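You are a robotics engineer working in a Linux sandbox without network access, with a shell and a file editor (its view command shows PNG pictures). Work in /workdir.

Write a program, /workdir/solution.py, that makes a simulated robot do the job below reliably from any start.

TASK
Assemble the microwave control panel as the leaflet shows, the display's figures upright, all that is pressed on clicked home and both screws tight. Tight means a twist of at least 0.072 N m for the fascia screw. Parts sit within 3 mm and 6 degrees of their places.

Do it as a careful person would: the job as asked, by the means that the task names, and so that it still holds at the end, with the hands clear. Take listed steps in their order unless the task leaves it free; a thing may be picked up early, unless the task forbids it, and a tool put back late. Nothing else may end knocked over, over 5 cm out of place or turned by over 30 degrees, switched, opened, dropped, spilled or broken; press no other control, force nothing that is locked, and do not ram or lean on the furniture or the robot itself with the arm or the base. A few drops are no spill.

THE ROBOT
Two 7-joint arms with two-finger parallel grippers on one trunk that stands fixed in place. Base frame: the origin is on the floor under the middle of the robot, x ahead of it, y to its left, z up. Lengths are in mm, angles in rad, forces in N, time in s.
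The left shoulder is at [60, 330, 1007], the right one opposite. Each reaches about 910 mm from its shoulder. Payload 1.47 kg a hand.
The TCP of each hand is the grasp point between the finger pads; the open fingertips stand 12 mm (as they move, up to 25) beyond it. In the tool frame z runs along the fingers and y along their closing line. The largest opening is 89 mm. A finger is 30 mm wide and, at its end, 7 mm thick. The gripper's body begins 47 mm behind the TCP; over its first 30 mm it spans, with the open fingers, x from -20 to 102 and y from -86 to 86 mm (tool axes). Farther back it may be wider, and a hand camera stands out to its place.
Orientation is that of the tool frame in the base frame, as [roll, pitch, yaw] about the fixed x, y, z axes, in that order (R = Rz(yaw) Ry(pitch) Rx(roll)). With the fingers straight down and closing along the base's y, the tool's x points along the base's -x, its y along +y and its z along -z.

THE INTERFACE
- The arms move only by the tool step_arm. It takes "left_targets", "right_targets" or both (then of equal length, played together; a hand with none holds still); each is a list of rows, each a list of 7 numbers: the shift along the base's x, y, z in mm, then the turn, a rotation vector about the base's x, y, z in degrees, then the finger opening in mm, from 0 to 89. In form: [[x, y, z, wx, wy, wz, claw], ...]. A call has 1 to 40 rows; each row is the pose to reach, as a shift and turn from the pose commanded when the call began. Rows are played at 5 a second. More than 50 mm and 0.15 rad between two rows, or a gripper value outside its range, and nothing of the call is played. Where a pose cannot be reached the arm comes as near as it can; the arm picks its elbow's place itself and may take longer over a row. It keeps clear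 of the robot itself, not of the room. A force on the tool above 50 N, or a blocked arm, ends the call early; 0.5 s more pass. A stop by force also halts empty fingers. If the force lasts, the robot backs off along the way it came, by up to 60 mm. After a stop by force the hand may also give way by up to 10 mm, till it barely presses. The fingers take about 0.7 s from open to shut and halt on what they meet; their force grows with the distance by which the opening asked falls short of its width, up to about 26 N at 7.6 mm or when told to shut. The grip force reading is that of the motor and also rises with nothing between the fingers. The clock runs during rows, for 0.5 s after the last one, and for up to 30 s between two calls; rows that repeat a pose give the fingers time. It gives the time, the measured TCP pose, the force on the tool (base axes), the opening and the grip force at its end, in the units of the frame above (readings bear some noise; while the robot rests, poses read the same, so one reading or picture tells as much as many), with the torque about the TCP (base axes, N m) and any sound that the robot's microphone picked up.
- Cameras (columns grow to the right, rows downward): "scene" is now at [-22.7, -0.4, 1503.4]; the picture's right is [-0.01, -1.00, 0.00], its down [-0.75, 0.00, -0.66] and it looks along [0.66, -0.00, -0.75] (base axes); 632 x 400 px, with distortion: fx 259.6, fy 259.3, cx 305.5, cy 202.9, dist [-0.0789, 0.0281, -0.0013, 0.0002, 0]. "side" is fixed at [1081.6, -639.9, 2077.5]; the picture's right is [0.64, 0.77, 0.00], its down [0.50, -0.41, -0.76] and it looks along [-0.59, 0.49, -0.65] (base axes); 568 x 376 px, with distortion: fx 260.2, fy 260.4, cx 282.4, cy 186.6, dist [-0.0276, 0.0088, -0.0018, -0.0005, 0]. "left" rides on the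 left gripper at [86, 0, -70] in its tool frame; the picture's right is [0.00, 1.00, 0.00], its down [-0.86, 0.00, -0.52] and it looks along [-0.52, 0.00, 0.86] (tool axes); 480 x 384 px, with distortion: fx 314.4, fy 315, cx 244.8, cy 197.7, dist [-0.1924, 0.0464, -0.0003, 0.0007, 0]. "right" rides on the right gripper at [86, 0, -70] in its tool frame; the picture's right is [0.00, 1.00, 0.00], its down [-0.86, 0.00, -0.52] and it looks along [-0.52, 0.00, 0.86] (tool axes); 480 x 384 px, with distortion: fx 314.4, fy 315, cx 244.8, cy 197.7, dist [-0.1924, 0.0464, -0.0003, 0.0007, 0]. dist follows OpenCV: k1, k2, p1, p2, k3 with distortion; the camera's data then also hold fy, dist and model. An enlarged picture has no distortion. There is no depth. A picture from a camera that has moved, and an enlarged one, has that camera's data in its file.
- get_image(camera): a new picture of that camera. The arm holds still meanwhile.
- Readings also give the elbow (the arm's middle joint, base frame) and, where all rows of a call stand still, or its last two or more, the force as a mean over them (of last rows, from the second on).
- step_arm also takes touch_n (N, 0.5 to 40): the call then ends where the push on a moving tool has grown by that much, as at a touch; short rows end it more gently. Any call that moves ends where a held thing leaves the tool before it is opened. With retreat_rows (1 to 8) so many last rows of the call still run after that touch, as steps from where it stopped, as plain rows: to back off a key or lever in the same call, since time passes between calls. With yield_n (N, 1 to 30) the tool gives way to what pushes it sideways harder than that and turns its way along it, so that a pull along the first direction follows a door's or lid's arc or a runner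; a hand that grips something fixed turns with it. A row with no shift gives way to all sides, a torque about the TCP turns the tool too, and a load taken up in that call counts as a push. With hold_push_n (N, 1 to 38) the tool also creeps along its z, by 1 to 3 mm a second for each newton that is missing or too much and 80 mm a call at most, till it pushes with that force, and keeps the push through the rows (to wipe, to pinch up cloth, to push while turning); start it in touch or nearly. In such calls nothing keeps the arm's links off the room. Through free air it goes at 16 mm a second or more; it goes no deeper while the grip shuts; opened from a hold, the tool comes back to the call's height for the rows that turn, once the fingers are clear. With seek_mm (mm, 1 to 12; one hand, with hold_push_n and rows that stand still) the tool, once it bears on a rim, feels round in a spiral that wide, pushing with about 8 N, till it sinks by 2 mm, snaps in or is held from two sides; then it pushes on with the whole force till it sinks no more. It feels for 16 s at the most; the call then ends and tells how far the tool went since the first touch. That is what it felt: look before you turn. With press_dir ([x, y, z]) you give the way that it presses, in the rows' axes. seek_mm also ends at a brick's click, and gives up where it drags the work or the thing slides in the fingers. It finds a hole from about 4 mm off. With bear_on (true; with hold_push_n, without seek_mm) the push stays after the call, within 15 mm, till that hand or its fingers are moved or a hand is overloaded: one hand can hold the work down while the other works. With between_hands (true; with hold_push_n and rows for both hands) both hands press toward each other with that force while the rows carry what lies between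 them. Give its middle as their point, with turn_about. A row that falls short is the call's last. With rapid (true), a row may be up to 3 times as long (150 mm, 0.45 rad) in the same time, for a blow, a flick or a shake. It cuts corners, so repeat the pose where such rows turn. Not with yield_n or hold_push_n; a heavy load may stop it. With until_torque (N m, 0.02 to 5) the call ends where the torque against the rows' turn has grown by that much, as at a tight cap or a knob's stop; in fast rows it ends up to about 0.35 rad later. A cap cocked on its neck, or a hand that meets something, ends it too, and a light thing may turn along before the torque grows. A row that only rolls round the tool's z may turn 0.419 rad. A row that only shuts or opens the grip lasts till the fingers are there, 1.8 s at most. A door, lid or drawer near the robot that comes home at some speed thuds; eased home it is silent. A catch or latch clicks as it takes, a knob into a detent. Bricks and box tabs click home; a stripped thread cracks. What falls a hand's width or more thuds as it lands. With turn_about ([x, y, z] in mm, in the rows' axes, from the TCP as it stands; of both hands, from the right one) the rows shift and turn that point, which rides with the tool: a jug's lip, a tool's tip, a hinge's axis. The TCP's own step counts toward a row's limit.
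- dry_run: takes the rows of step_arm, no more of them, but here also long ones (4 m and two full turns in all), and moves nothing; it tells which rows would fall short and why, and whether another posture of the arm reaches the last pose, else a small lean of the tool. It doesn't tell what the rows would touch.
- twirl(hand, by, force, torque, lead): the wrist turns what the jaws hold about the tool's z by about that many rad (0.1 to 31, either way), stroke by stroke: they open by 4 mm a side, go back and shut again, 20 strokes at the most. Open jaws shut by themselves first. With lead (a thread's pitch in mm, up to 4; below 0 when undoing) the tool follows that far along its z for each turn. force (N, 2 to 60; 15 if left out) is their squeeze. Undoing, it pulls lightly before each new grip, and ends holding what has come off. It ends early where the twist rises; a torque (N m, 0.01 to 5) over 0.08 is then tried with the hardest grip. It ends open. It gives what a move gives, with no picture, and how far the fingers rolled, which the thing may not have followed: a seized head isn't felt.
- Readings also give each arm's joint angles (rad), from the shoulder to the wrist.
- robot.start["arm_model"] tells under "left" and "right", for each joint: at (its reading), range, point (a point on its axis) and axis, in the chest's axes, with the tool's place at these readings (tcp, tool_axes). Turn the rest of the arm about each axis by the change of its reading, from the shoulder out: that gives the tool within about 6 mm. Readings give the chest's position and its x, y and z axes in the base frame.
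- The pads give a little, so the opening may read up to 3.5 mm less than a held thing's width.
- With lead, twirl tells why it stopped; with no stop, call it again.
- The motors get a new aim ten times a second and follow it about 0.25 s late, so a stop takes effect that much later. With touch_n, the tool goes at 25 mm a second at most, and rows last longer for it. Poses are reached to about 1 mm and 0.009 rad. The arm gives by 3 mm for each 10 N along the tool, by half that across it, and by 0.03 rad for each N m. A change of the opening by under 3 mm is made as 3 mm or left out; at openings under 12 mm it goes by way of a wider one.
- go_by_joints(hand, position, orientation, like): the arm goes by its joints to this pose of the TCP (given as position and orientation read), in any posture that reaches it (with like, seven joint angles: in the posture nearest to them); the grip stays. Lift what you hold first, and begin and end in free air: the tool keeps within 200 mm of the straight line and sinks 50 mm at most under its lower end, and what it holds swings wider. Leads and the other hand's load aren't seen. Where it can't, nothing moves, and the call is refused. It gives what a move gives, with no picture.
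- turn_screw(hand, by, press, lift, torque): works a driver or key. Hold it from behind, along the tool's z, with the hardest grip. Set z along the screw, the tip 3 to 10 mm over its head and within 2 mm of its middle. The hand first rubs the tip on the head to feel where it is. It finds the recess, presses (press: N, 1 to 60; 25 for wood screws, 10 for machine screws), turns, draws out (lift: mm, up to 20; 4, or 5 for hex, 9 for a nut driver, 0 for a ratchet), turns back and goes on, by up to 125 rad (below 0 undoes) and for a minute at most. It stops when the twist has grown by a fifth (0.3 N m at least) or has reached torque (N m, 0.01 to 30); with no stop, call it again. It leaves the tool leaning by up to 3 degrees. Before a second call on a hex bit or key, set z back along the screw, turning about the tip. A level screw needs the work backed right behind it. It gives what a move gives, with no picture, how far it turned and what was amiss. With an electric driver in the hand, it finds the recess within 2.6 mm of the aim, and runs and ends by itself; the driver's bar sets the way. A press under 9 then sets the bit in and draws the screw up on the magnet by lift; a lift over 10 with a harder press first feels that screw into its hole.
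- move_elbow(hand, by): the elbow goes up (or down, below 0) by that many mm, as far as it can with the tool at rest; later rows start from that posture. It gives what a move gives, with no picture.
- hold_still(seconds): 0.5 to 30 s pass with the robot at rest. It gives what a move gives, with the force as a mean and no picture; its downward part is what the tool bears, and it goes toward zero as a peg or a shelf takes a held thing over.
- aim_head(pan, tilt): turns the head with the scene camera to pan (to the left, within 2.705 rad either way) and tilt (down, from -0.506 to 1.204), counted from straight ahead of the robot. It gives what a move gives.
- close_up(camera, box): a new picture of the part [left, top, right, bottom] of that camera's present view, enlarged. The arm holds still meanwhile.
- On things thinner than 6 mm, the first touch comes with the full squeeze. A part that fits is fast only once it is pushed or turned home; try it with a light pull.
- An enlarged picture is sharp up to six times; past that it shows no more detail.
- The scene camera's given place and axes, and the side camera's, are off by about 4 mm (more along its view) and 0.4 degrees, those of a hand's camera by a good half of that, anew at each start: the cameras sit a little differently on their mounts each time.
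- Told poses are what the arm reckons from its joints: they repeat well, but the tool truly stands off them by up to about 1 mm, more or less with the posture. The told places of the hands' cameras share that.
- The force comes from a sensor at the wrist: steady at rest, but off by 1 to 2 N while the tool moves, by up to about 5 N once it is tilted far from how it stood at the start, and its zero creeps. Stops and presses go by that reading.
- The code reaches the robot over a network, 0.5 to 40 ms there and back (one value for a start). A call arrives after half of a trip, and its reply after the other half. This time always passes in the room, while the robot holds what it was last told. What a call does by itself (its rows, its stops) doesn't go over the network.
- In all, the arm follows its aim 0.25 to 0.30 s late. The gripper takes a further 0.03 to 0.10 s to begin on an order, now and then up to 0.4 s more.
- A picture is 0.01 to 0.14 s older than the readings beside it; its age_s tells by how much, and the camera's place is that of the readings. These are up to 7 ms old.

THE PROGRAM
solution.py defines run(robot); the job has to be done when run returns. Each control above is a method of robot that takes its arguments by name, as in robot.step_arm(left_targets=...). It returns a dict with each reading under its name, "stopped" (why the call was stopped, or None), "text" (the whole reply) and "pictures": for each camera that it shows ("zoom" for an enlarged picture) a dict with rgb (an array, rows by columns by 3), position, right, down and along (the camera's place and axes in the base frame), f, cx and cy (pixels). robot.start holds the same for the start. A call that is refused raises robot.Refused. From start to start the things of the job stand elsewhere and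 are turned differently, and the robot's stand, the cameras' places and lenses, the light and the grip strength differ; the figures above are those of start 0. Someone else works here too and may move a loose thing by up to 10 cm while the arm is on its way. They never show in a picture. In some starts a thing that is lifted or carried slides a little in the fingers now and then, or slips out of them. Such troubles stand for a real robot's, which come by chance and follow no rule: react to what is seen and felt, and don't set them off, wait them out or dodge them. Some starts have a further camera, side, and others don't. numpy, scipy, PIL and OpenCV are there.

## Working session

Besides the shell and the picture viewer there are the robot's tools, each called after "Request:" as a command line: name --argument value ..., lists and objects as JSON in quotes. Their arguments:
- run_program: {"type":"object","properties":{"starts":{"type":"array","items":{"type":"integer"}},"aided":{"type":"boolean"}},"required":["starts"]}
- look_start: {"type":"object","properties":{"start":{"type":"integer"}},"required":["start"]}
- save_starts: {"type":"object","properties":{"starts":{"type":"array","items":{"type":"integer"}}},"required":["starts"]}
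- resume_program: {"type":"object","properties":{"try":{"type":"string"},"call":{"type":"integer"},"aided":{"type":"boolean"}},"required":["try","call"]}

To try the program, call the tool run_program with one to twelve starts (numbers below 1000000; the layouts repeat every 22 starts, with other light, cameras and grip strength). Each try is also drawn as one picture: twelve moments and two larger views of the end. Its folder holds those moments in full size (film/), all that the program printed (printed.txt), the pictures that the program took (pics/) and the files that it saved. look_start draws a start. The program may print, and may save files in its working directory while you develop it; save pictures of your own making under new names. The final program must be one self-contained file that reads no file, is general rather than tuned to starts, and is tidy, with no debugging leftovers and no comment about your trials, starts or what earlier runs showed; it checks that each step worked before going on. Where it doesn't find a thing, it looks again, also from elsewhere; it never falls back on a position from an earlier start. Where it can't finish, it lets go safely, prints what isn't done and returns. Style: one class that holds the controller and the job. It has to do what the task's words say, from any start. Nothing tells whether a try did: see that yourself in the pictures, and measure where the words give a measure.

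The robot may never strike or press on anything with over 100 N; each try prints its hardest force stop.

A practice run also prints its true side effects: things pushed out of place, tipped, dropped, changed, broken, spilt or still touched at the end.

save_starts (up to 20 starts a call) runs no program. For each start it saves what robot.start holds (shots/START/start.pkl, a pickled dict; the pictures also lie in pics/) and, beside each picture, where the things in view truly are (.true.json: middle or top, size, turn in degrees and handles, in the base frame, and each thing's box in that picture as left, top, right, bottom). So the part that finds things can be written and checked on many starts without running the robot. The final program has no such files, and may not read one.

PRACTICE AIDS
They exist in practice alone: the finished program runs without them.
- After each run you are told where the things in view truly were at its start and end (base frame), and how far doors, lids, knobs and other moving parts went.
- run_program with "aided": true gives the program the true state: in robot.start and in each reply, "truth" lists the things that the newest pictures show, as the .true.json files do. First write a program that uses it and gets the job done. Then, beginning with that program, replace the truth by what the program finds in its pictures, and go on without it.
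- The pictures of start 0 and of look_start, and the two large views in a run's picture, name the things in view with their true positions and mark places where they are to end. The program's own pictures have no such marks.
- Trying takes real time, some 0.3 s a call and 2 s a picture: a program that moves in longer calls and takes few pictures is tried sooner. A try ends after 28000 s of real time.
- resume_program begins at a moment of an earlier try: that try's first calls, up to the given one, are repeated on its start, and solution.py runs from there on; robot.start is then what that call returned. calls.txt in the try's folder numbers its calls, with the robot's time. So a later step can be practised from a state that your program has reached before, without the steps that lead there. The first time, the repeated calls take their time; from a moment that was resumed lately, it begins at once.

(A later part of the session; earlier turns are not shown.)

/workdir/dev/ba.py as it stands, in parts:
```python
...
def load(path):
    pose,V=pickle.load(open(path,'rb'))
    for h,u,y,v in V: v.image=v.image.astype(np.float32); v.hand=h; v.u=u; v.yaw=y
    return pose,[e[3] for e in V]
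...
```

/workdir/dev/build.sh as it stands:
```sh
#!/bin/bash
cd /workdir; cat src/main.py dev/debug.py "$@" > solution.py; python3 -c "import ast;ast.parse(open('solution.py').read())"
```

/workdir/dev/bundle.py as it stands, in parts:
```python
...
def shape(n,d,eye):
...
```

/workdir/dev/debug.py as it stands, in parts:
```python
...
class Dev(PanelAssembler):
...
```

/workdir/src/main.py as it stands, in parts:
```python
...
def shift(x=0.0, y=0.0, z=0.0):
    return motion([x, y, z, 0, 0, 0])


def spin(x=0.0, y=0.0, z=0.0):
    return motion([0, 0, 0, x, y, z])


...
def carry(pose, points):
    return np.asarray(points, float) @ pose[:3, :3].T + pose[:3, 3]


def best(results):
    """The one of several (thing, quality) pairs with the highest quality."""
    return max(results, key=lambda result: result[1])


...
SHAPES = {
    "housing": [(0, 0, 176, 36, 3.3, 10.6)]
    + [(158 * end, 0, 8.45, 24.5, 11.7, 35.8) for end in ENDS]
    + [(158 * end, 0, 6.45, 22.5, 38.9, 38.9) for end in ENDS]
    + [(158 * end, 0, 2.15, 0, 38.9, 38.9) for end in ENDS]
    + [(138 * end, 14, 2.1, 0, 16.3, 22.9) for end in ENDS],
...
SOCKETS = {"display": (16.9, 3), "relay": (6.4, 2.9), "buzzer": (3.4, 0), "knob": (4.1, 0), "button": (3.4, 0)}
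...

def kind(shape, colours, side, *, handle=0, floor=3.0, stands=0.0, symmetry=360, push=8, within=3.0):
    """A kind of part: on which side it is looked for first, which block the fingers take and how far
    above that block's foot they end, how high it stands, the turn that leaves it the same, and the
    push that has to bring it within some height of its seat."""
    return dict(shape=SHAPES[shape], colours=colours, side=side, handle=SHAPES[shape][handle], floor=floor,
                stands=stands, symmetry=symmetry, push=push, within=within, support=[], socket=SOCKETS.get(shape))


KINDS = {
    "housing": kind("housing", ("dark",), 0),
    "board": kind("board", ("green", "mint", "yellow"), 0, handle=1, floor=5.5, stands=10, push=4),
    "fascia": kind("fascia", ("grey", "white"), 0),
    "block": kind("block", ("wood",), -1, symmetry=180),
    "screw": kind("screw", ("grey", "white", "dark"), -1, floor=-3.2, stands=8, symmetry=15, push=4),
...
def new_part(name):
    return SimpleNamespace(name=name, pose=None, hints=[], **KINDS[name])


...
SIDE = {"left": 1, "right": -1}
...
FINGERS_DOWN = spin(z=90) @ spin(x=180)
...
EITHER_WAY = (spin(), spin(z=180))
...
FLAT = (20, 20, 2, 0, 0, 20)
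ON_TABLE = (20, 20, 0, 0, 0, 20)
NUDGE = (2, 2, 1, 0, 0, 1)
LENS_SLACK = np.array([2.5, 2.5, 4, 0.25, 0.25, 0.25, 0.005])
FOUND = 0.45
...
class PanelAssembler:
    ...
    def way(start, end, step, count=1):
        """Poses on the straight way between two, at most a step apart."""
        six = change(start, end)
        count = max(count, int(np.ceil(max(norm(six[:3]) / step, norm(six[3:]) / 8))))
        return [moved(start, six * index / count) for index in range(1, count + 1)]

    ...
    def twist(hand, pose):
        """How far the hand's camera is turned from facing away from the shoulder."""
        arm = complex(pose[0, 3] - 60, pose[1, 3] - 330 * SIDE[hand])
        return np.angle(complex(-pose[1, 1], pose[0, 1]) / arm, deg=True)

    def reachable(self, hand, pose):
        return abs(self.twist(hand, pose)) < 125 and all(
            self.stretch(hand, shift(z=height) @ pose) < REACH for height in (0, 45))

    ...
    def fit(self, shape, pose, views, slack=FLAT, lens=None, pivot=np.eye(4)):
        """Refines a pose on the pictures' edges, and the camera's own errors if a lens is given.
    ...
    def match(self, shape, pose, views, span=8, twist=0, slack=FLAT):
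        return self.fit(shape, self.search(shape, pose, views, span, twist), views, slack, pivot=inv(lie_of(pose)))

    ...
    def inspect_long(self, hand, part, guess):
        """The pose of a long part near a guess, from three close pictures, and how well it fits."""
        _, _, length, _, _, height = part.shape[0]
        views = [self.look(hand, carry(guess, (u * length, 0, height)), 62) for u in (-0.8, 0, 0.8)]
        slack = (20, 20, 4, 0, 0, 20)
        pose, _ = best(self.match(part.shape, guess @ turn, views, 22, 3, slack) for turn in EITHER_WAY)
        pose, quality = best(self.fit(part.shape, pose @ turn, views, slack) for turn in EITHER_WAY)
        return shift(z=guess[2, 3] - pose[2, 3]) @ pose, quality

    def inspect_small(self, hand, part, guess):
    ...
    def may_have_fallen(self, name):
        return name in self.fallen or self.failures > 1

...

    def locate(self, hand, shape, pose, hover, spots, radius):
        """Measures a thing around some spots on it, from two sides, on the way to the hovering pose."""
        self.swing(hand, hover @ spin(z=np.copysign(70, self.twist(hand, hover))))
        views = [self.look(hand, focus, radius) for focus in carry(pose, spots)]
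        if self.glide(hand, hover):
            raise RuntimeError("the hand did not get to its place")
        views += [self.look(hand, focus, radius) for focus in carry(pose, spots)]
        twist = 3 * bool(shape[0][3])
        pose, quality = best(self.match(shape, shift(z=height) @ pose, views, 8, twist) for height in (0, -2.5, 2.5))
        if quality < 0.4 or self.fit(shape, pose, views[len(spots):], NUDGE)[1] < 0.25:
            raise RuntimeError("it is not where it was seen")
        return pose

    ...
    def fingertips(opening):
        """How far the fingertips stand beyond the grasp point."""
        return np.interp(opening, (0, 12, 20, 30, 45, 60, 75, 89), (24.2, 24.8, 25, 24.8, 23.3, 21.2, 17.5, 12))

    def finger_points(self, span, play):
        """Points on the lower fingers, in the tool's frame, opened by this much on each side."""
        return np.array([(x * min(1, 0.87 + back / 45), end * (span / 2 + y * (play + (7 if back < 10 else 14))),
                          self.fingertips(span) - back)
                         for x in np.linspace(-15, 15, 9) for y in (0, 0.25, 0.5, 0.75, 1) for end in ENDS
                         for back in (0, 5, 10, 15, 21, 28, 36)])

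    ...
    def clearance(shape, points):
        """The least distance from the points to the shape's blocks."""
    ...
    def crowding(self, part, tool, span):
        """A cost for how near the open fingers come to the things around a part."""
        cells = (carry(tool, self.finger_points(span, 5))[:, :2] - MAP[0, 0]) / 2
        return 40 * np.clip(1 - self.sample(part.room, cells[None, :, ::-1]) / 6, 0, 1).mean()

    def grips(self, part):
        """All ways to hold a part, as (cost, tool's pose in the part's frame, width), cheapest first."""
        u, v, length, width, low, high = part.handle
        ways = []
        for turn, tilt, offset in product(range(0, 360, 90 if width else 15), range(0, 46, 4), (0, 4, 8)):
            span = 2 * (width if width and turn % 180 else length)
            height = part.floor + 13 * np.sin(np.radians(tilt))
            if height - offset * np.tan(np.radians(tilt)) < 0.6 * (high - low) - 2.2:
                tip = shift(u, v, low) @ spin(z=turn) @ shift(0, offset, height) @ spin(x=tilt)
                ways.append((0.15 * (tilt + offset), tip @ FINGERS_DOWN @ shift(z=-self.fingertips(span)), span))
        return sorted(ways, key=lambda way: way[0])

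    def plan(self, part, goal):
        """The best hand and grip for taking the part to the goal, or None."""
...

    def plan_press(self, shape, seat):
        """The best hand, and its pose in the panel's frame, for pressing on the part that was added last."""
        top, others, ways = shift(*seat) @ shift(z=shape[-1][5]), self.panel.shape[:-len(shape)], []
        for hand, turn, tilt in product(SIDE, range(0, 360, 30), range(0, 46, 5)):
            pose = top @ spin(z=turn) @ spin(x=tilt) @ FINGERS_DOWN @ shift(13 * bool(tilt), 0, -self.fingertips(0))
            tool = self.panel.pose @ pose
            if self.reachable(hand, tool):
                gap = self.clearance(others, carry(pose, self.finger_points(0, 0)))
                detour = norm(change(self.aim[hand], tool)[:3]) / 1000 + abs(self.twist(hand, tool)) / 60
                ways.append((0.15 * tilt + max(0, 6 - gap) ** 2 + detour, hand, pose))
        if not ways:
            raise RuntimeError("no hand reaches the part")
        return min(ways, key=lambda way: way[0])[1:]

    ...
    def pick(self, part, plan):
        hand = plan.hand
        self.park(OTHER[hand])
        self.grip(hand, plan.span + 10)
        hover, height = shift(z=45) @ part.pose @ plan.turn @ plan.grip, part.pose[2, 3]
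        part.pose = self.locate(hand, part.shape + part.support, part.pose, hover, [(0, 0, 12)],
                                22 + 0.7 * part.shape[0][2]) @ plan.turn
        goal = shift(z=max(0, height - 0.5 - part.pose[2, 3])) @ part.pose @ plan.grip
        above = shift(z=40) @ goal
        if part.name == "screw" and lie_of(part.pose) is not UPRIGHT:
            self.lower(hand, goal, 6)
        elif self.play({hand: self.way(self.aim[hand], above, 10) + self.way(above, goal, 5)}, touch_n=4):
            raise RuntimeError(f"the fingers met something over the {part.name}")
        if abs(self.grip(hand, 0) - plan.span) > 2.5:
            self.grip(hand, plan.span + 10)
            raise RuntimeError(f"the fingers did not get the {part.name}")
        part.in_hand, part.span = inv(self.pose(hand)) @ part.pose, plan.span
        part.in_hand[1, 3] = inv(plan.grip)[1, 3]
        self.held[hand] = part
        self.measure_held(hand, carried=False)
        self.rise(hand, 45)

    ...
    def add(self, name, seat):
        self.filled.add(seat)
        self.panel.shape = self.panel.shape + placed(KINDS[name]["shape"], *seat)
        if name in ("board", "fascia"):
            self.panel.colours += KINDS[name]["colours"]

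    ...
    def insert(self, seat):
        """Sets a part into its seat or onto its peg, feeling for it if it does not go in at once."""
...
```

View /tmp/m.png

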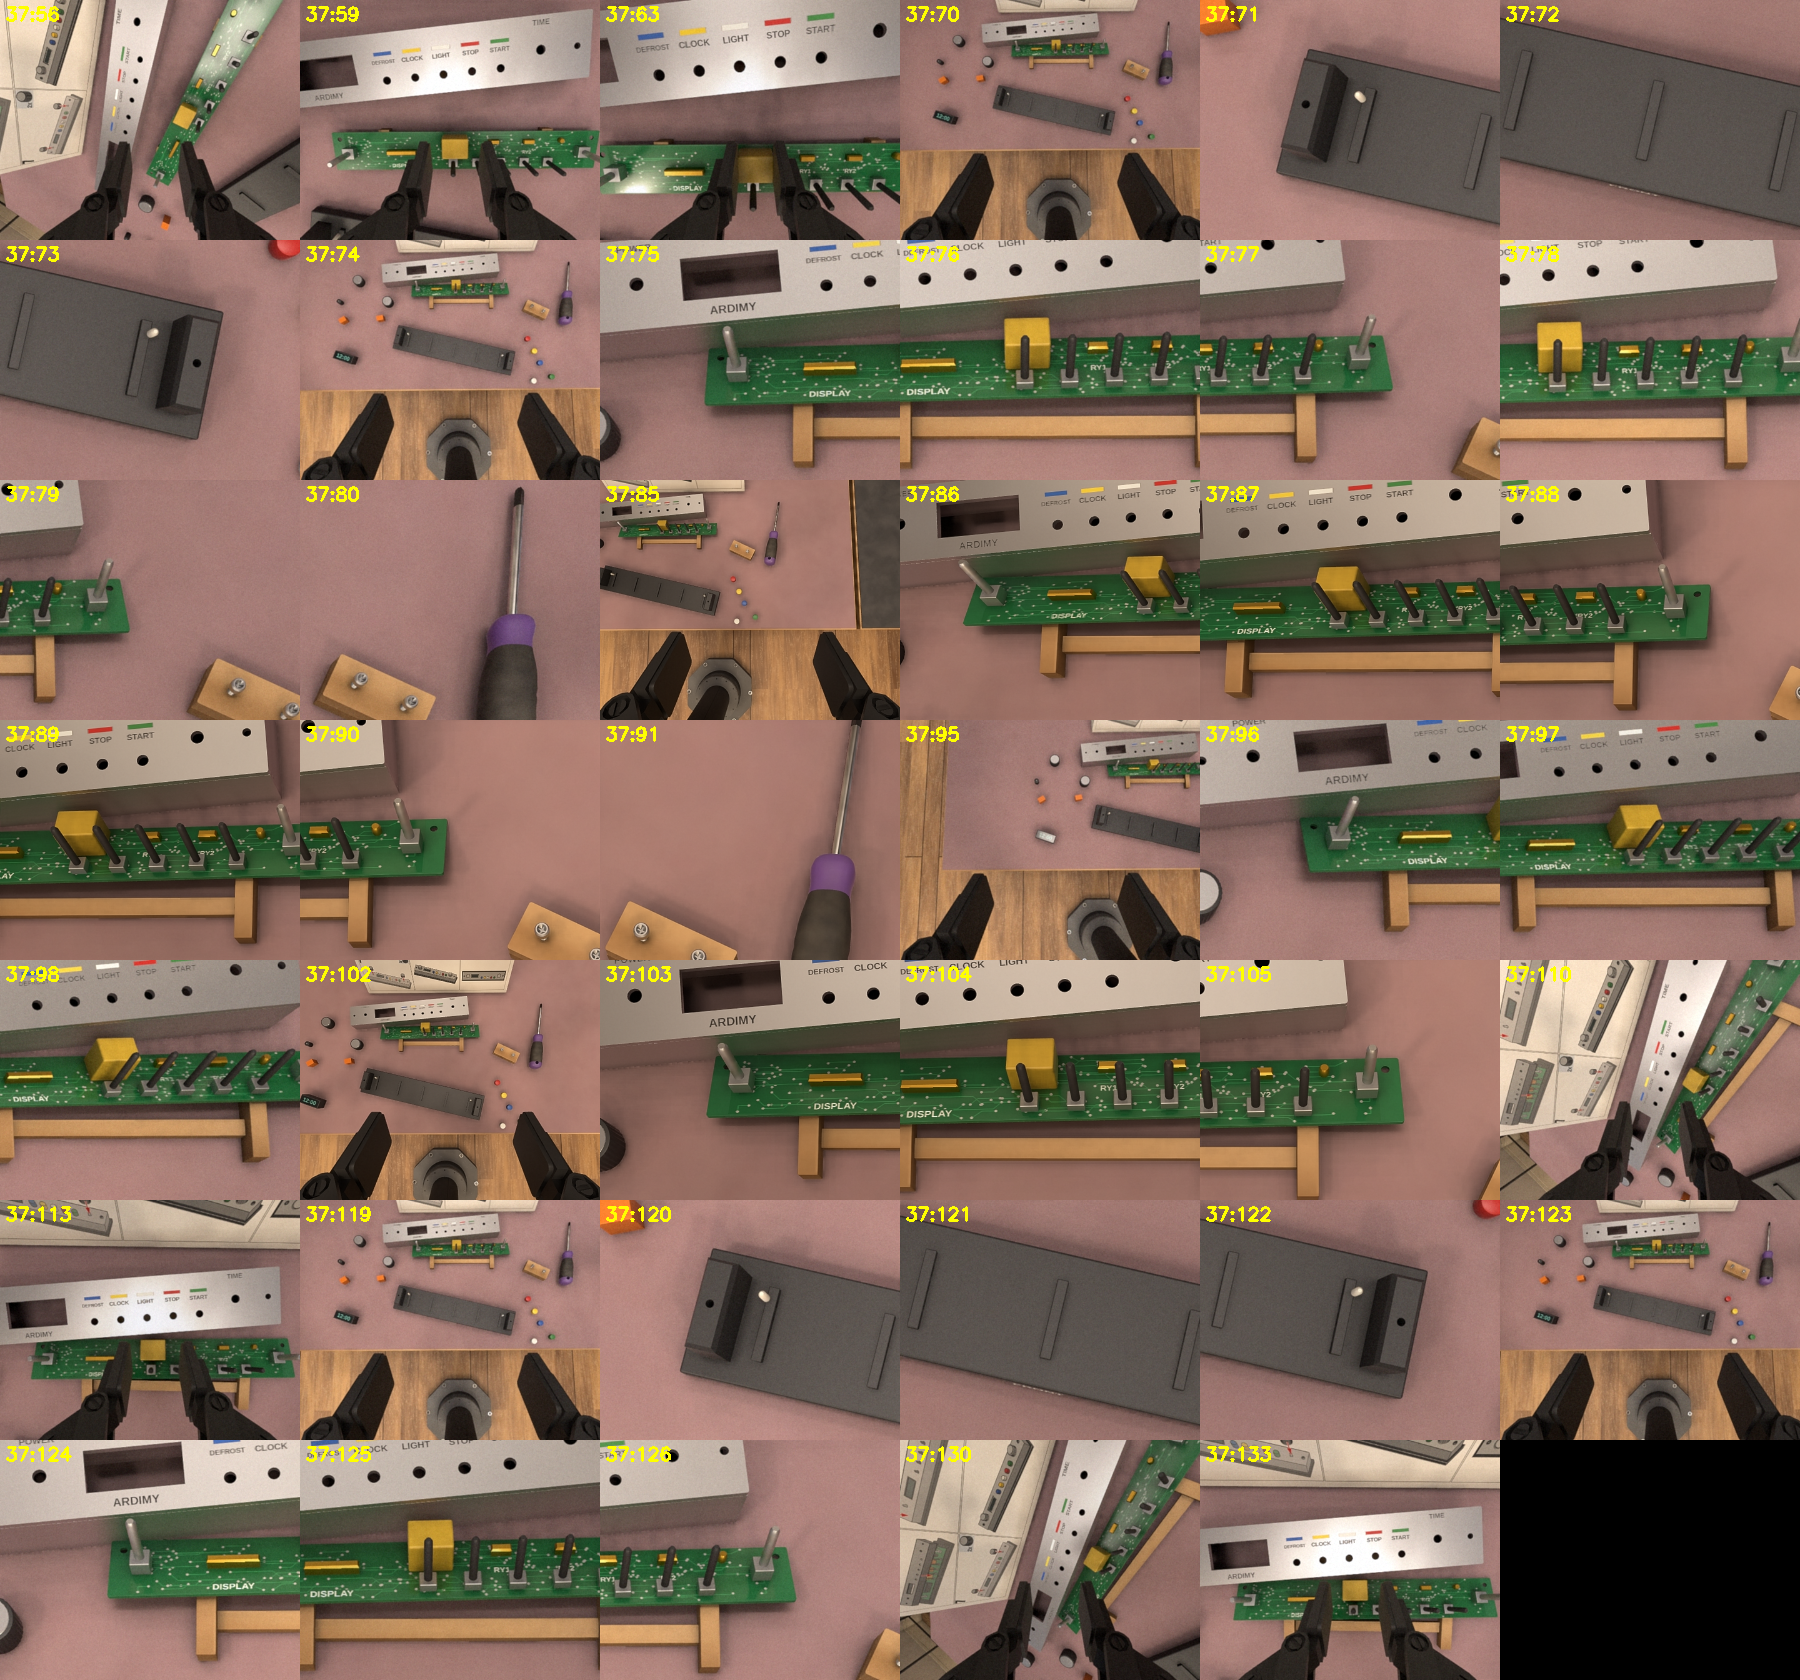

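```bash
cd /workdir; grep -H "slipped\|does not sit\|nowhere" runs/0[5-8]*/printed.txt | cut -c1-160; echo; grep -H -B2 -A3 "left the tool" runs/0[5-8]*/log.txt | cut -c1-260 | head -120
```

```text
runs/052_start22/printed.txt:Try 1 to lay the board in failed: the board does not sit right in the fingers.
runs/053_start22/printed.txt:Try 1 to set a relay on failed: the relay does not sit right in the fingers.
runs/053_start22/printed.txt:Try 2 to set a relay on failed: the relay does not sit right in the fingers.
runs/053_start22/printed.txt:Try 3 to set a relay on failed: the relay does not sit right in the fingers.
runs/053_start22/printed.txt:Try 4 to set a relay on failed: the relay does not sit right in the fingers.
runs/053_start22/printed.txt:Try 5 to set a relay on failed: the relay does not sit right in the fingers.
runs/059_start67/printed.txt:Try 1 to set button 3 on failed: the part slipped out of the fingers.
runs/059_start74/printed.txt:Try 1 to lay the board in failed: the part slipped out of the fingers.
runs/059_start76/printed.txt:Try 1 to lay the board in failed: the part slipped out of the fingers.
runs/070_start18/printed.txt:Try 1 to lay the board in failed: the part slipped out of the fingers.
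runs/080_start37/printed.txt:Try 1 to lay the board in failed: the part slipped out of the fingers.
runs/080_start37/printed.txt:Try 5 to lay the board in failed: the board is nowhere to be seen.

runs/052_start22/log.txt-  46   63.1     m008 measure_held q=0.70 [741.1 29.4 751.0]@-88.6 d [-0.4 0.2 0.4 -0.3 0.2 0.2]
runs/052_start22/log.txt-  46   63.1   measure_held [741.1 29.4 751.0]@-88.6 tilt 0.3 TRUE panel circuit board [741.0 28.0 768.0]@-89.0 tilt 0 z [750.0, 785.0]
runs/052_start22/log.txt:  48   65.1       STOP step_arm stopped in row 1 (left hand): the held thing left the tool; the commanded pose is now the measured one
runs/052_start22/log.txt-  52   69.1     m009 locate q=0.74 [607.8 13.0 741.0]@-71.5 d [-0.1 -0.0 1.0 0.0 0.0 -0.0]
runs/052_start22/log.txt-  53   69.1     m010 measure_held q=0.19 [607.8 12.5 804.1]@-71.3 d [-0.3 -0.3 -0.2 0.1 -0.4 0.2]
runs/052_start22/log.txt-  53   69.1   FAIL measure_held RuntimeError('the board does not sit right in the fingers')
--
runs/059_start67/log.txt- 527  803.8     m086 measure_held q=0.93 [601.1 -271.7 740.6]@-165.0 d [-0.3 0.2 -0.1 -0.0 -1.3 -0.0] [0.93]
runs/059_start67/log.txt- 527  803.8   measure_held [601.1 -271.7 740.6]@-165.0 tilt 1.3 TRUE white panel button [602.0 -272.0 747.0]@-87.0 tilt 0 z [741.0, 753.0]
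runs/059_start67/log.txt: 529  806.1       STOP step_arm stopped in row 3 (right hand): the held thing left the tool; the commanded pose is now the measured one
runs/059_start67/log.txt- 538  813.0     m087 find q=0.63 [641.2 72.0 740.7]@-84.5 d [-2.8 2.0 0.7 0.0 0.0 0.9]
runs/059_start67/log.txt- 538  813.0     m088 find q=0.39 [640.6 71.6 741.2]@95.8 d [-3.4 1.6 1.2 0.0 0.0 1.2]
runs/059_start67/log.txt- 538  813.0     m089 find q=0.63 [641.2 72.0 740.7]@-84.5 d [-0.0 -0.0 0.0 0.0 0.0 -0.0]
--
runs/059_start74/log.txt-  46   61.4     m012 measure_held q=0.67 [737.4 36.5 750.3]@-87.6 d [-0.3 0.1 0.4 -0.3 0.1 0.2] [0.67]
runs/059_start74/log.txt-  46   61.4   measure_held [737.4 36.5 750.3]@-87.6 tilt 0.3 TRUE panel circuit board [737.0 35.0 768.0]@-88.0 tilt 0 z [750.0, 785.0]
runs/059_start74/log.txt:  47   62.9       STOP step_arm stopped in row 3 (left hand): the held thing left the tool; the commanded pose is now the measured one
runs/059_start74/log.txt-  55   68.8     m013 find q=0.68 [598.4 63.3 739.6]@-102.9 d [-1.6 -0.7 -0.4 0.0 0.0 0.4]
runs/059_start74/log.txt-  55   68.8     m014 find q=0.65 [598.4 63.3 739.6]@77.1 d [-1.6 -0.7 -0.4 0.0 0.0 0.3]
runs/059_start74/log.txt-  55   68.8     m015 find q=0.95 [598.7 63.2 739.5]@-102.8 d [0.4 -0.1 -0.1 0.0 0.0 0.1]
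--
runs/059_start76/log.txt-  46   62.4     m012 measure_held q=0.67 [738.5 66.0 750.8]@-88.2 d [-0.1 0.4 0.1 -0.3 0.4 0.2] [0.67]
runs/059_start76/log.txt-  46   62.4   measure_held [738.5 66.0 750.8]@-88.2 tilt 0.6 TRUE panel circuit board [739.0 65.0 768.0]@-88.0 tilt 0 z [750.0, 785.0]
runs/059_start76/log.txt:  47   63.9       STOP step_arm stopped in row 3 (left hand): the held thing left the tool; the commanded pose is now the measured one
runs/059_start76/log.txt-  55   70.0     m013 find q=0.77 [623.6 23.4 740.3]@-81.3 d [-0.4 -0.6 0.3 0.0 0.0 -1.0]
runs/059_start76/log.txt-  55   70.0     m014 find q=0.71 [623.6 23.4 740.3]@98.7 d [-0.4 -0.6 0.3 0.0 0.0 -1.0]
runs/059_start76/log.txt-  55   70.0     m015 find q=0.78 [623.6 23.4 740.3]@-81.3 d [-0.0 -0.0 0.0 0.0 0.0 0.0]
--
runs/059_start76/log.txt- 119  152.2     m033 measure_held q=0.92 [612.9 408.9 740.9]@-90.1 d [-0.5 0.1 -0.1 0.1 -0.6 -0.1] [0.92]
runs/059_start76/log.txt- 119  152.2   measure_held [612.9 408.9 740.9]@-90.1 tilt 0.6 TRUE buzzer [614.0 408.0 748.0]@-100.0 tilt 1 z [740.0, 755.0]
runs/059_start76/log.txt: 122  156.1       STOP go_by_joints stopped (left hand): the held thing left the tool; the commanded pose is now the measured one
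runs/059_start76/log.txt- 130  161.3     m034 find q=0.73 [623.3 24.0 740.6]@-81.3 d [-0.7 -0.0 0.6 0.0 0.0 -1.0]
runs/059_start76/log.txt- 130  161.3     m035 find q=0.51 [623.4 23.6 740.4]@98.7 d [-0.6 -0.4 0.4 0.0 0.0 -1.0]
runs/059_start76/log.txt- 130  161.3     m036 find q=0.73 [623.3 24.0 740.6]@-81.3 d [-0.0 -0.0 0.0 0.0 0.0 0.0]
--
runs/059_start76/log.txt- 207  267.1   measure_held [715.3 359.4 741.5]@-60.8 tilt 1.2 TRUE plug-in relay [715.0 359.0 749.0]@-61.0 tilt 1 z [740.0, 757.0]
runs/059_start76/log.txt- 209  269.6       HEARD thud
runs/059_start76/log.txt: 210  270.2       STOP go_by_joints stopped (left hand): the held thing left the tool; the commanded pose is now the measured one
runs/059_start76/log.txt- 218  275.3     m054 find q=0.71 [623.7 24.0 740.5]@-81.2 d [-0.3 0.0 0.5 0.0 0.0 -0.9]
runs/059_start76/log.txt- 218  275.3     m055 find q=0.50 [623.8 23.6 740.3]@98.8 d [-0.2 -0.4 0.3 0.0 0.0 -0.9]
runs/059_start76/log.txt- 218  275.3     m056 find q=0.71 [623.7 24.0 740.5]@-81.2 d [-0.0 -0.0 0.0 0.0 0.0 -0.0]
```

```bash
cd /workdir; python3 - <<'E'
p='src/main.py'
s=open(p).read()
s=s.replace('''    return SimpleNamespace(name=name, pose=None, hints=[], **KINDS[name])
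''','''    return SimpleNamespace(name=name, pose=None, hints=[], slack=FLAT, **KINDS[name])
''')
s=s.replace('''ON_TABLE = (20, 20, 0, 0, 0, 20)
''','''ON_TABLE = (20, 20, 0, 0, 0, 20)
ASLANT = (20, 20, 6, 6, 2, 20)
''')
s=s.replace('''        pose, quality = best(self.fit(part.shape, pose @ turn, views, slack) for turn in EITHER_WAY)
        return shift(z=guess[2, 3] - pose[2, 3]) @ pose, quality
''','''        if part.name == "board" and self.may_have_fallen("board"):
            part.slack = ASLANT
            pose, _ = best(self.match(part.shape, pose @ turn @ spin(x=roll), views, 12, 0, ASLANT)
                           for turn, roll in product(EITHER_WAY, range(-28, 29, 7)))
            return self.fit(part.shape, pose, views, ASLANT)
        pose, quality = best(self.fit(part.shape, pose @ turn, views, slack) for turn in EITHER_WAY)
        return shift(z=guess[2, 3] - pose[2, 3]) @ pose, quality
''')
s=s.replace('''    def locate(self, hand, shape, pose, hover, spots, radius):''','''    def locate(self, hand, shape, pose, hover, spots, radius, slack=FLAT):''')
s=s.replace('''        pose, quality = best(self.match(shape, shift(z=height) @ pose, views, 8, twist) for height in (0, -2.5, 2.5))
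''','''        pose, quality = best(self.match(shape, shift(z=height) @ pose, views, 8, twist, slack)
                             for height in (0, -2.5, 2.5))
''')
s=s.replace('''                                22 + 0.7 * part.shape[0][2]) @ plan.turn''','''                                22 + 0.7 * part.shape[0][2], part.slack) @ plan.turn''')
open(p,'w').write(s)
E
diff src/main.py src/main_v10.py
ls runs/078_start15/*.pkl | head -3
cat > /tmp/e2.py <<'E'
def fresh(robot):
    pics = {h: robot.get_image(camera=h)['pictures'][h] for h in SIDE}
    robot.start['pictures'] = pics
    import glob
    robot.start.setdefault('arm_model', pickle.load(open(sorted(glob.glob('/workdir/runs/078_start15/cp*.pkl'))[0], 'rb'))['model'])
    return Dev(robot)
STOP = 3
def run(robot):
    d = fresh(robot); d.fallen.add('board')
    try: d.run()
    except SystemExit: pass
E
cp /tmp/e2.py dev/fresh.py; dev/build.sh /tmp/e2.py
```

```text
133c133
<     return SimpleNamespace(name=name, pose=None, hints=[], slack=FLAT, **KINDS[name])
---
>     return SimpleNamespace(name=name, pose=None, hints=[], **KINDS[name])
165d164
< ASLANT = (20, 20, 6, 6, 2, 20)
636,640d634
<         if part.name == "board" and self.may_have_fallen("board"):
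<             part.slack = ASLANT
<             pose, _ = best(self.match(part.shape, pose @ turn @ spin(x=roll), views, 12, 0, ASLANT)
<                            for turn, roll in product(EITHER_WAY, range(-28, 29, 7)))
<             return self.fit(part.shape, pose, views, ASLANT)
719c713
<     def locate(self, hand, shape, pose, hover, spots, radius, slack=FLAT):
---
>     def locate(self, hand, shape, pose, hover, spots, radius):
727,728c721
<         pose, quality = best(self.match(shape, shift(z=height) @ pose, views, 8, twist, slack)
<                              for height in (0, -2.5, 2.5))
---
>         pose, quality = best(self.match(shape, shift(z=height) @ pose, views, 8, twist) for height in (0, -2.5, 2.5))
837c830
<                                 22 + 0.7 * part.shape[0][2], part.slack) @ plan.turn
---
>                                 22 + 0.7 * part.shape[0][2]) @ plan.turn
runs/078_start15/cp125.pkl
runs/078_start15/cp164.pkl
runs/078_start15/cp203.pkl
```

Request:
resume_program --try "080_start37" --call 69 --aided true

```text
start 37: the program ran to its end; ended at 218 s after 112 calls; force stops 0; side effects: none; picture: runs/081_start37/film.png
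truly, at the start (base frame, mm): panel housing middle [608.0, 29.0, 759.0], turned -103.0 degrees; panel circuit board middle [758.0, 6.0, 768.0], turned -90.0 degrees; panel fascia middle [847.0, 67.0, 755.0], turned -85.0 degrees; display module middle [588.0, 342.0, 751.0], turned -109.0 degrees; plug-in relay middle [704.0, 245.0, 748.0], turned -79.0 degrees; plug-in relay middle [699.0, 355.0, 748.0], turned -59.0 degrees; buzzer middle [756.0, 369.0, 747.0], turned -115.0 degrees; blue panel button middle [568.0, -221.0, 746.0], turned -93.0 degrees; yellow panel button middle [603.0, -206.0, 746.0], turned -67.0 degrees; white panel button middle [517.0, -199.0, 746.0], turned -83.0 degrees; red panel button middle [640.0, -188.0, 746.0], turned -109.0 degrees; green panel button middle [528.0, -253.0, 746.0], turned -128.0 degrees; panel knob middle [755.0, 225.0, 748.0], turned -75.0 degrees; panel knob middle [821.0, 315.0, 748.0], turned -86.0 degrees; fascia screw middle [734.0, -199.0, 757.0], turned -116.0 degrees; fascia screw middle [718.0, -231.0, 757.0], turned -116.0 degrees
truly, at the end (base frame, mm): panel housing middle [608.0, 29.0, 759.0], turned -103.0 degrees; panel circuit board middle [797.0, 9.0, 764.0], turned -89.0 degrees; panel fascia middle [847.0, 67.0, 755.0], turned -85.0 degrees; display module middle [588.0, 342.0, 751.0], turned -109.0 degrees; plug-in relay middle [704.0, 245.0, 748.0], turned -79.0 degrees; plug-in relay middle [699.0, 355.0, 748.0], turned -59.0 degrees; buzzer middle [756.0, 369.0, 747.0], turned -115.0 degrees; blue panel button middle [568.0, -221.0, 746.0], turned -93.0 degrees; yellow panel button middle [603.0, -206.0, 746.0], turned -67.0 degrees; white panel button middle [517.0, -199.0, 746.0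], turned -83.0 degrees; red panel button middle [640.0, -188.0, 746.0], turned -109.0 degrees; green panel button middle [528.0, -253.0, 746.0], turned -128.0 degrees; panel knob middle [755.0, 225.0, 748.0], turned -75.0 degrees; panel knob middle [821.0, 315.0, 748.0], turned -86.0 degrees; fascia screw middle [734.0, -199.0, 757.0], turned -116.0 degrees; fascia screw middle [718.0, -231.0, 757.0], turned -116.0 degrees
Try 1 to lay the board in failed: no hand can bring the board to its seat.
Try 2 to lay the board in failed: no hand can bring the board to its seat.
Try 3 to lay the board in failed: no hand can bring the board to its seat.
Try 4 to lay the board in failed: no hand can bring the board to its seat.
Try 5 to lay the board in failed: no hand can bring the board to its seat.
Try 6 to lay the board in failed: no hand can bring the board to its seat.
Not done: lay the board in, click a display on, click a buzzer on, click a relay on, click a relay on, fit the fascia, set the left screw in, set the right screw in, tighten the left screw, tighten the right screw, read the buttons' colours, click button 1 on, click button 2 on, click button 3 on, click button 4 on, click button 5 on, click knob 1 on, click knob 2 on.
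```

```bash
cd /workdir; grep -v "inspect_long\|calibrate q" runs/081_start37/log.txt | cut -c1-220 | head -40; grep inspect_long runs/081_start37/log.txt | sed -n 5,26p | cut -c1-200; grep -h "plan " runs/078_start*/log.txt | awk 'NR%17==1' | head -3; for d in runs/078_start*; do grep -m1 "plan " $d/log.txt; done
```

```text
   0   91.5 STEP 1 find the housing
   8   95.2   find housing [610.1 29.8 740.0]@-103.2 TRUE panel housing [608.0 29.0 759.0]@-103.0 tilt 0 z [740.0, 779.0]
  27  121.7   calibrate right [ 1.33 -0.28  3.06 -0.31 -0.14  0.04  0.11] [607.6 28.7 741.1]@-103.3
  46  145.4   calibrate left [-1.31  0.66  3.16 -0.14  0.11  0.29  0.08] [608.4 30.3 741.1]@-103.4
  46  145.4 CHECKPOINT real 45
  46  145.4 STEP 2 lay the board in
  52  149.9   find board [792.5 10.1 749.0]@-88.7 TRUE panel circuit board [797.0 9.0 764.0]@-89.0 tilt 16 z [740.0, 788.0]
  52  149.9   plan NONE
  59  159.4   find housing [608.5 30.0 740.0]@-103.4 TRUE panel housing [608.0 29.0 759.0]@-103.0 tilt 0 z [740.0, 779.0]
  63  159.4   find board [792.5 10.1 749.0]@-88.7 TRUE panel circuit board [797.0 9.0 764.0]@-89.0 tilt 16 z [740.0, 788.0]
  63  159.4   plan NONE
  70  173.3   find housing [608.5 30.0 740.0]@-103.4 TRUE panel housing [608.0 29.0 759.0]@-103.0 tilt 0 z [740.0, 779.0]
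  74  173.3   find board [792.5 10.1 749.0]@-88.7 TRUE panel circuit board [797.0 9.0 764.0]@-89.0 tilt 16 z [740.0, 788.0]
  74  173.3   plan NONE
  81  184.1   find housing [608.5 30.0 740.0]@-103.4 TRUE panel housing [608.0 29.0 759.0]@-103.0 tilt 0 z [740.0, 779.0]
  85  184.1   find board [792.5 10.1 749.0]@-88.7 TRUE panel circuit board [797.0 9.0 764.0]@-89.0 tilt 16 z [740.0, 788.0]
  85  184.1   plan NONE
  92  194.0   find housing [608.5 30.0 740.0]@-103.4 TRUE panel housing [608.0 29.0 759.0]@-103.0 tilt 0 z [740.0, 779.0]
  96  194.0   find board [792.5 10.1 749.0]@-88.7 TRUE panel circuit board [797.0 9.0 764.0]@-89.0 tilt 16 z [740.0, 788.0]
  96  194.0   plan NONE
 103  204.3   find housing [608.5 30.0 740.0]@-103.4 TRUE panel housing [608.0 29.0 759.0]@-103.0 tilt 0 z [740.0, 779.0]
 107  204.3   find board [792.6 10.1 749.0]@-88.7 TRUE panel circuit board [797.0 9.0 764.0]@-89.0 tilt 16 z [740.0, 788.0]
 107  204.3   plan NONE
 107  204.3 CHECKPOINT real 148
  52  149.9     m007 inspect_long q=0.44 [795.2 10.1 751.2]@-87.9 d [-2.8 -1.9 1.2 0.0 0.0 -0.4]
  52  149.9     m008 inspect_long q=0.25 [785.3 -6.4 748.0]@89.5 d [-12.7 -18.4 -2.0 0.0 0.0 -3.0]
  52  149.9     m009 inspect_long q=0.59 [789.5 10.1 749.5]@-88.5 d [-5.6 -0.0 -1.6 0.2 -2.4 -0.6]
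  52  149.9     m010 inspect_long q=0.54 [791.2 10.1 749.1]@-88.3 d [-3.9 -0.0 -2.1 0.3 -2.5 -0.3]
  52  149.9     m011 inspect_long q=0.82 [792.5 10.1 749.0]@-88.7 d [-2.7 -0.0 -2.2 0.3 2.2 -0.7]
  52  149.9     m012 inspect_long q=0.60 [793.9 10.1 749.3]@-88.6 d [-1.3 -0.0 -1.9 -0.3 3.0 -0.7]
  52  149.9     m013 inspect_long q=0.46 [794.7 10.0 750.3]@-88.7 d [-0.4 -0.1 -0.8 -1.0 3.1 -0.8]
  52  149.9     m014 inspect_long q=0.42 [795.7 10.0 751.0]@-88.6 d [0.6 -0.1 -0.2 -1.4 3.1 -0.6]
  52  149.9     m015 inspect_long q=0.42 [796.3 9.9 752.1]@-88.4 d [1.2 -0.1 1.0 -1.7 3.5 -0.6]
  52  149.9     m016 inspect_long q=0.43 [796.5 9.9 752.2]@-88.1 d [1.4 -0.2 1.0 -0.7 0.2 -0.2]
  52  149.9     m017 inspect_long q=0.43 [797.0 10.1 752.2]@-88.1 d [1.8 -0.0 1.1 -0.4 1.4 -0.1]
  52  149.9     m018 inspect_long q=0.26 [785.9 18.3 748.1]@92.3 d [-9.3 8.2 -3.1 1.9 -2.4 0.2]
  52  149.9     m019 inspect_long q=0.28 [792.6 18.2 747.9]@91.1 d [-2.6 8.1 -3.3 -0.8 1.6 -1.0]
  52  149.9     m020 inspect_long q=0.20 [798.1 20.9 751.8]@92.3 d [2.9 10.8 0.6 0.7 1.1 0.2]
  52  149.9     m021 inspect_long q=0.20 [798.6 21.0 750.3]@92.3 d [3.5 10.9 -0.9 0.7 0.7 0.3]
  52  149.9     m022 inspect_long q=0.22 [787.2 19.2 751.3]@92.3 d [-8.0 9.1 0.2 0.6 0.5 0.2]
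  52  149.9     m023 inspect_long q=0.26 [794.1 10.3 748.9]@91.4 d [-1.0 0.2 -2.3 -0.1 2.1 -0.6]
  52  149.9     m024 inspect_long q=0.29 [792.6 10.2 748.7]@91.3 d [-2.6 0.1 -2.5 0.1 1.9 -0.8]
  52  149.9     m025 inspect_long q=0.25 [791.4 9.7 751.7]@91.9 d [-3.8 -0.4 0.5 0.1 -1.0 -0.2]
  52  149.9     m026 inspect_long q=0.23 [788.4 9.5 753.5]@91.9 d [-6.8 -0.6 2.3 -0.0 0.1 -0.1]
  52  149.9     m027 inspect_long q=0.81 [792.5 10.1 749.0]@-88.7 d [0.0 0.0 -0.0 -0.0 -0.0 -0.0]
  59  159.4     m028 inspect_long q=0.85 [608.5 30.0 741.1]@-103.4 d [-1.5 -0.0 1.1 0.0 0.0 -0.1]
  38   51.0   plan left tilt 4 grip [-12.1 6.8 33.4]@90.0 twist 24/19
 107  152.9   plan left tilt 0 grip [-2.1 7.7 27.8]@105.0 twist 2/44
 264  378.7   plan right tilt 20 grip [0.3 -0.3 38.4]@135.0 twist 2/-4
  38   51.0   plan left tilt 4 grip [-12.1 6.8 33.4]@90.0 twist 24/19
  37   51.0   plan left tilt 8 grip [-12.1 9.0 34.2]@90.0 twist 22/21
  38   51.7   plan left tilt 12 grip [-12.1 7.3 34.7]@90.0 twist 28/19
  38   53.9   plan left tilt 12 grip [-12.1 7.3 34.7]@90.0 twist 19/18
  38   52.4   plan left tilt 20 grip [-12.1 8.0 35.5]@90.0 twist 24/14
  38   52.7   plan left tilt 0 grip [-12.1 8.5 32.6]@90.0 twist 19/21
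  38   51.1   plan left tilt 4 grip [-12.1 6.8 33.4]@90.0 twist 14/39
  38   51.9   plan left tilt 8 grip [-12.1 9.0 34.2]@90.0 twist 27/26
  38   53.3   plan right tilt 12 grip [-12.1 7.3 34.7]@90.0 twist -20/-28
  38   52.5   plan left tilt 8 grip [-12.1 9.0 34.2]@90.0 twist 13/39
  38   51.9   plan left tilt 4 grip [-12.1 6.8 33.4]@90.0 twist 16/34
```

```bash
cd /workdir; python3 - <<'E'
p='src/main.py'
s=open(p).read()
old=s[s.index('def kind('):s.index('KINDS = {')]
new='''def kind(shape, colours, side, *, handles=(0,), floor=3.0, stands=0.0, symmetry=360, push=8, within=3.0):
    """A kind of part: on which side it is looked for first, which blocks the fingers may take and how far
    above a block's foot they end, how high it stands, the turn that leaves it the same, and the
    push that has to bring it within some height of its seat."""
    return dict(shape=SHAPES[shape], colours=colours, side=side, handles=[SHAPES[shape][i] for i in handles],
                floor=floor, stands=stands, symmetry=symmetry, push=push, within=within, socket=SOCKETS.get(shape))


'''
s=s.replace(old,new)
s=s.replace('0, handle=1, floor=5.5','0, handles=(1, 13), floor=5.5')
s=s.replace("hints=[], slack=FLAT,","hints=[], support=[], slack=FLAT,")
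old=s[s.index('    def grips(self, part):'):s.index('    def plan_press(')]
new='''    def grips(self, handle, floor):
        """All ways to hold a block, as (cost, tool's pose in the part's frame, width), cheapest first."""
        u, v, length, width, low, high = handle
        ways = []
        for turn, tilt, offset in product(range(0, 360, 90 if width else 15), range(0, 46, 4), (0, 4, 8)):
            span = 2 * (width if width and turn % 180 else length)
            height = floor + 13 * np.sin(np.radians(tilt))
            if height - offset * np.tan(np.radians(tilt)) < 0.6 * (high - low) - 2.2:
                tip = shift(u, v, low) @ spin(z=turn) @ shift(0, offset, height) @ spin(x=tilt)
                ways.append((0.15 * (tilt + offset), tip @ FINGERS_DOWN @ shift(z=-self.fingertips(span)), span))
        return sorted(ways, key=lambda way: way[0])

    def plan(self, part, goal):
        """The best hand and grip for taking the part to the goal, by the first handle that allows it, or None."""
        return next(filter(None, (self.plan_by(handle, part, goal) for handle in part.handles)), None)

    def plan_by(self, handle, part, goal):
        chosen, least = None, np.inf
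        rest = [block for block in part.shape if block != handle] if part.name == "board" else []
        for (cost, grip, span), hand in product(self.grips(handle, part.floor), SIDE):
            if cost >= least:
                break
            if not self.reachable(hand, goal @ grip):
                continue
            fingers = carry(grip, self.finger_points(span, 3))
            gap = min(self.clearance(rest, fingers),
                      self.clearance(self.panel.shape, carry(inv(self.panel.pose) @ goal, fingers)))
            cost += max(0, 2.5 - gap) ** 2 + abs(self.twist(hand, goal @ grip)) / 60
            if gap < 0 or cost >= least:
                continue
            for turn in range(0, 360, part.symmetry):
                tool = part.pose @ spin(z=turn) @ grip
                if self.reachable(hand, tool):
                    total = cost + self.crowding(part, tool, span) + abs(self.twist(hand, tool)) / 60
                    if total < least:
                        chosen, least = SimpleNamespace(hand=hand, grip=grip, span=span, turn=spin(z=turn)), total
        return chosen

'''
s=s.replace(old,new)
open(p,'w').write(s)
E
grep -n "\.handle\b" src/main.py; python3 -c "
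import sys; sys.path.insert(0,'src'); import main as m
print(m.KINDS['board']['handles'])"; dev/build.sh /tmp/e2.py
```

```text
[(-12.1, 8.5, 12.9, 10.45, 2.2, 19), (-14, -12, 2.5, 0, 6.8, 32.3)]
```

Request:
resume_program --try "080_start37" --call 69 --aided true

```text
start 37: the program ran to its end; ended at 395 s after 240 calls; force stops 0; side effects: none; picture: runs/082_start37/film.png
truly, at the start (base frame, mm): panel housing middle [608.0, 29.0, 759.0], turned -103.0 degrees; panel circuit board middle [758.0, 6.0, 768.0], turned -90.0 degrees; panel fascia middle [847.0, 67.0, 755.0], turned -85.0 degrees; display module middle [588.0, 342.0, 751.0], turned -109.0 degrees; plug-in relay middle [704.0, 245.0, 748.0], turned -79.0 degrees; plug-in relay middle [699.0, 355.0, 748.0], turned -59.0 degrees; buzzer middle [756.0, 369.0, 747.0], turned -115.0 degrees; blue panel button middle [568.0, -221.0, 746.0], turned -93.0 degrees; yellow panel button middle [603.0, -206.0, 746.0], turned -67.0 degrees; white panel button middle [517.0, -199.0, 746.0], turned -83.0 degrees; red panel button middle [640.0, -188.0, 746.0], turned -109.0 degrees; green panel button middle [528.0, -253.0, 746.0], turned -128.0 degrees; panel knob middle [755.0, 225.0, 748.0], turned -75.0 degrees; panel knob middle [821.0, 315.0, 748.0], turned -86.0 degrees; fascia screw middle [734.0, -199.0, 757.0], turned -116.0 degrees; fascia screw middle [718.0, -231.0, 757.0], turned -116.0 degrees
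truly, at the end (base frame, mm): panel housing middle [608.0, 29.0, 759.0], turned -103.0 degrees; panel circuit board middle [799.0, 8.0, 764.0], turned -89.0 degrees; panel fascia middle [848.0, 67.0, 755.0], turned -85.0 degrees; display module middle [588.0, 342.0, 751.0], turned -109.0 degrees; plug-in relay middle [704.0, 245.0, 748.0], turned -79.0 degrees; plug-in relay middle [699.0, 355.0, 748.0], turned -59.0 degrees; buzzer middle [756.0, 369.0, 747.0], turned -115.0 degrees; blue panel button middle [568.0, -221.0, 746.0], turned -93.0 degrees; yellow panel button middle [603.0, -206.0, 746.0], turned -67.0 degrees; white panel button middle [517.0, -199.0, 746.0], turned -83.0 degrees; red panel button middle [640.0, -188.0, 746.0], turned -109.0 degrees; green panel button middle [528.0, -253.0, 746.0], turned -128.0 degrees; panel knob middle [755.0, 225.0, 748.0], turned -75.0 degrees; panel knob middle [821.0, 315.0, 748.0], turned -86.0 degrees; fascia screw middle [734.0, -199.0, 757.0], turned -116.0 degrees; fascia screw middle [718.0, -231.0, 757.0], turned -116.0 degrees
Try 1 to lay the board in failed: it is not where it was seen.
Try 2 to lay the board in failed: it is not where it was seen.
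Try 3 to lay the board in failed: it is not where it was seen.
Try 4 to lay the board in failed: it is not where it was seen.
Try 5 to lay the board in failed: it is not where it was seen.
Try 6 to lay the board in failed: it is not where it was seen.
Not done: lay the board in, click a display on, click a buzzer on, click a relay on, click a relay on, fit the fascia, set the left screw in, set the right screw in, tighten the left screw, tighten the right screw, read the buttons' colours, click button 1 on, click button 2 on, click button 3 on, click button 4 on, click button 5 on, click knob 1 on, click knob 2 on.
```

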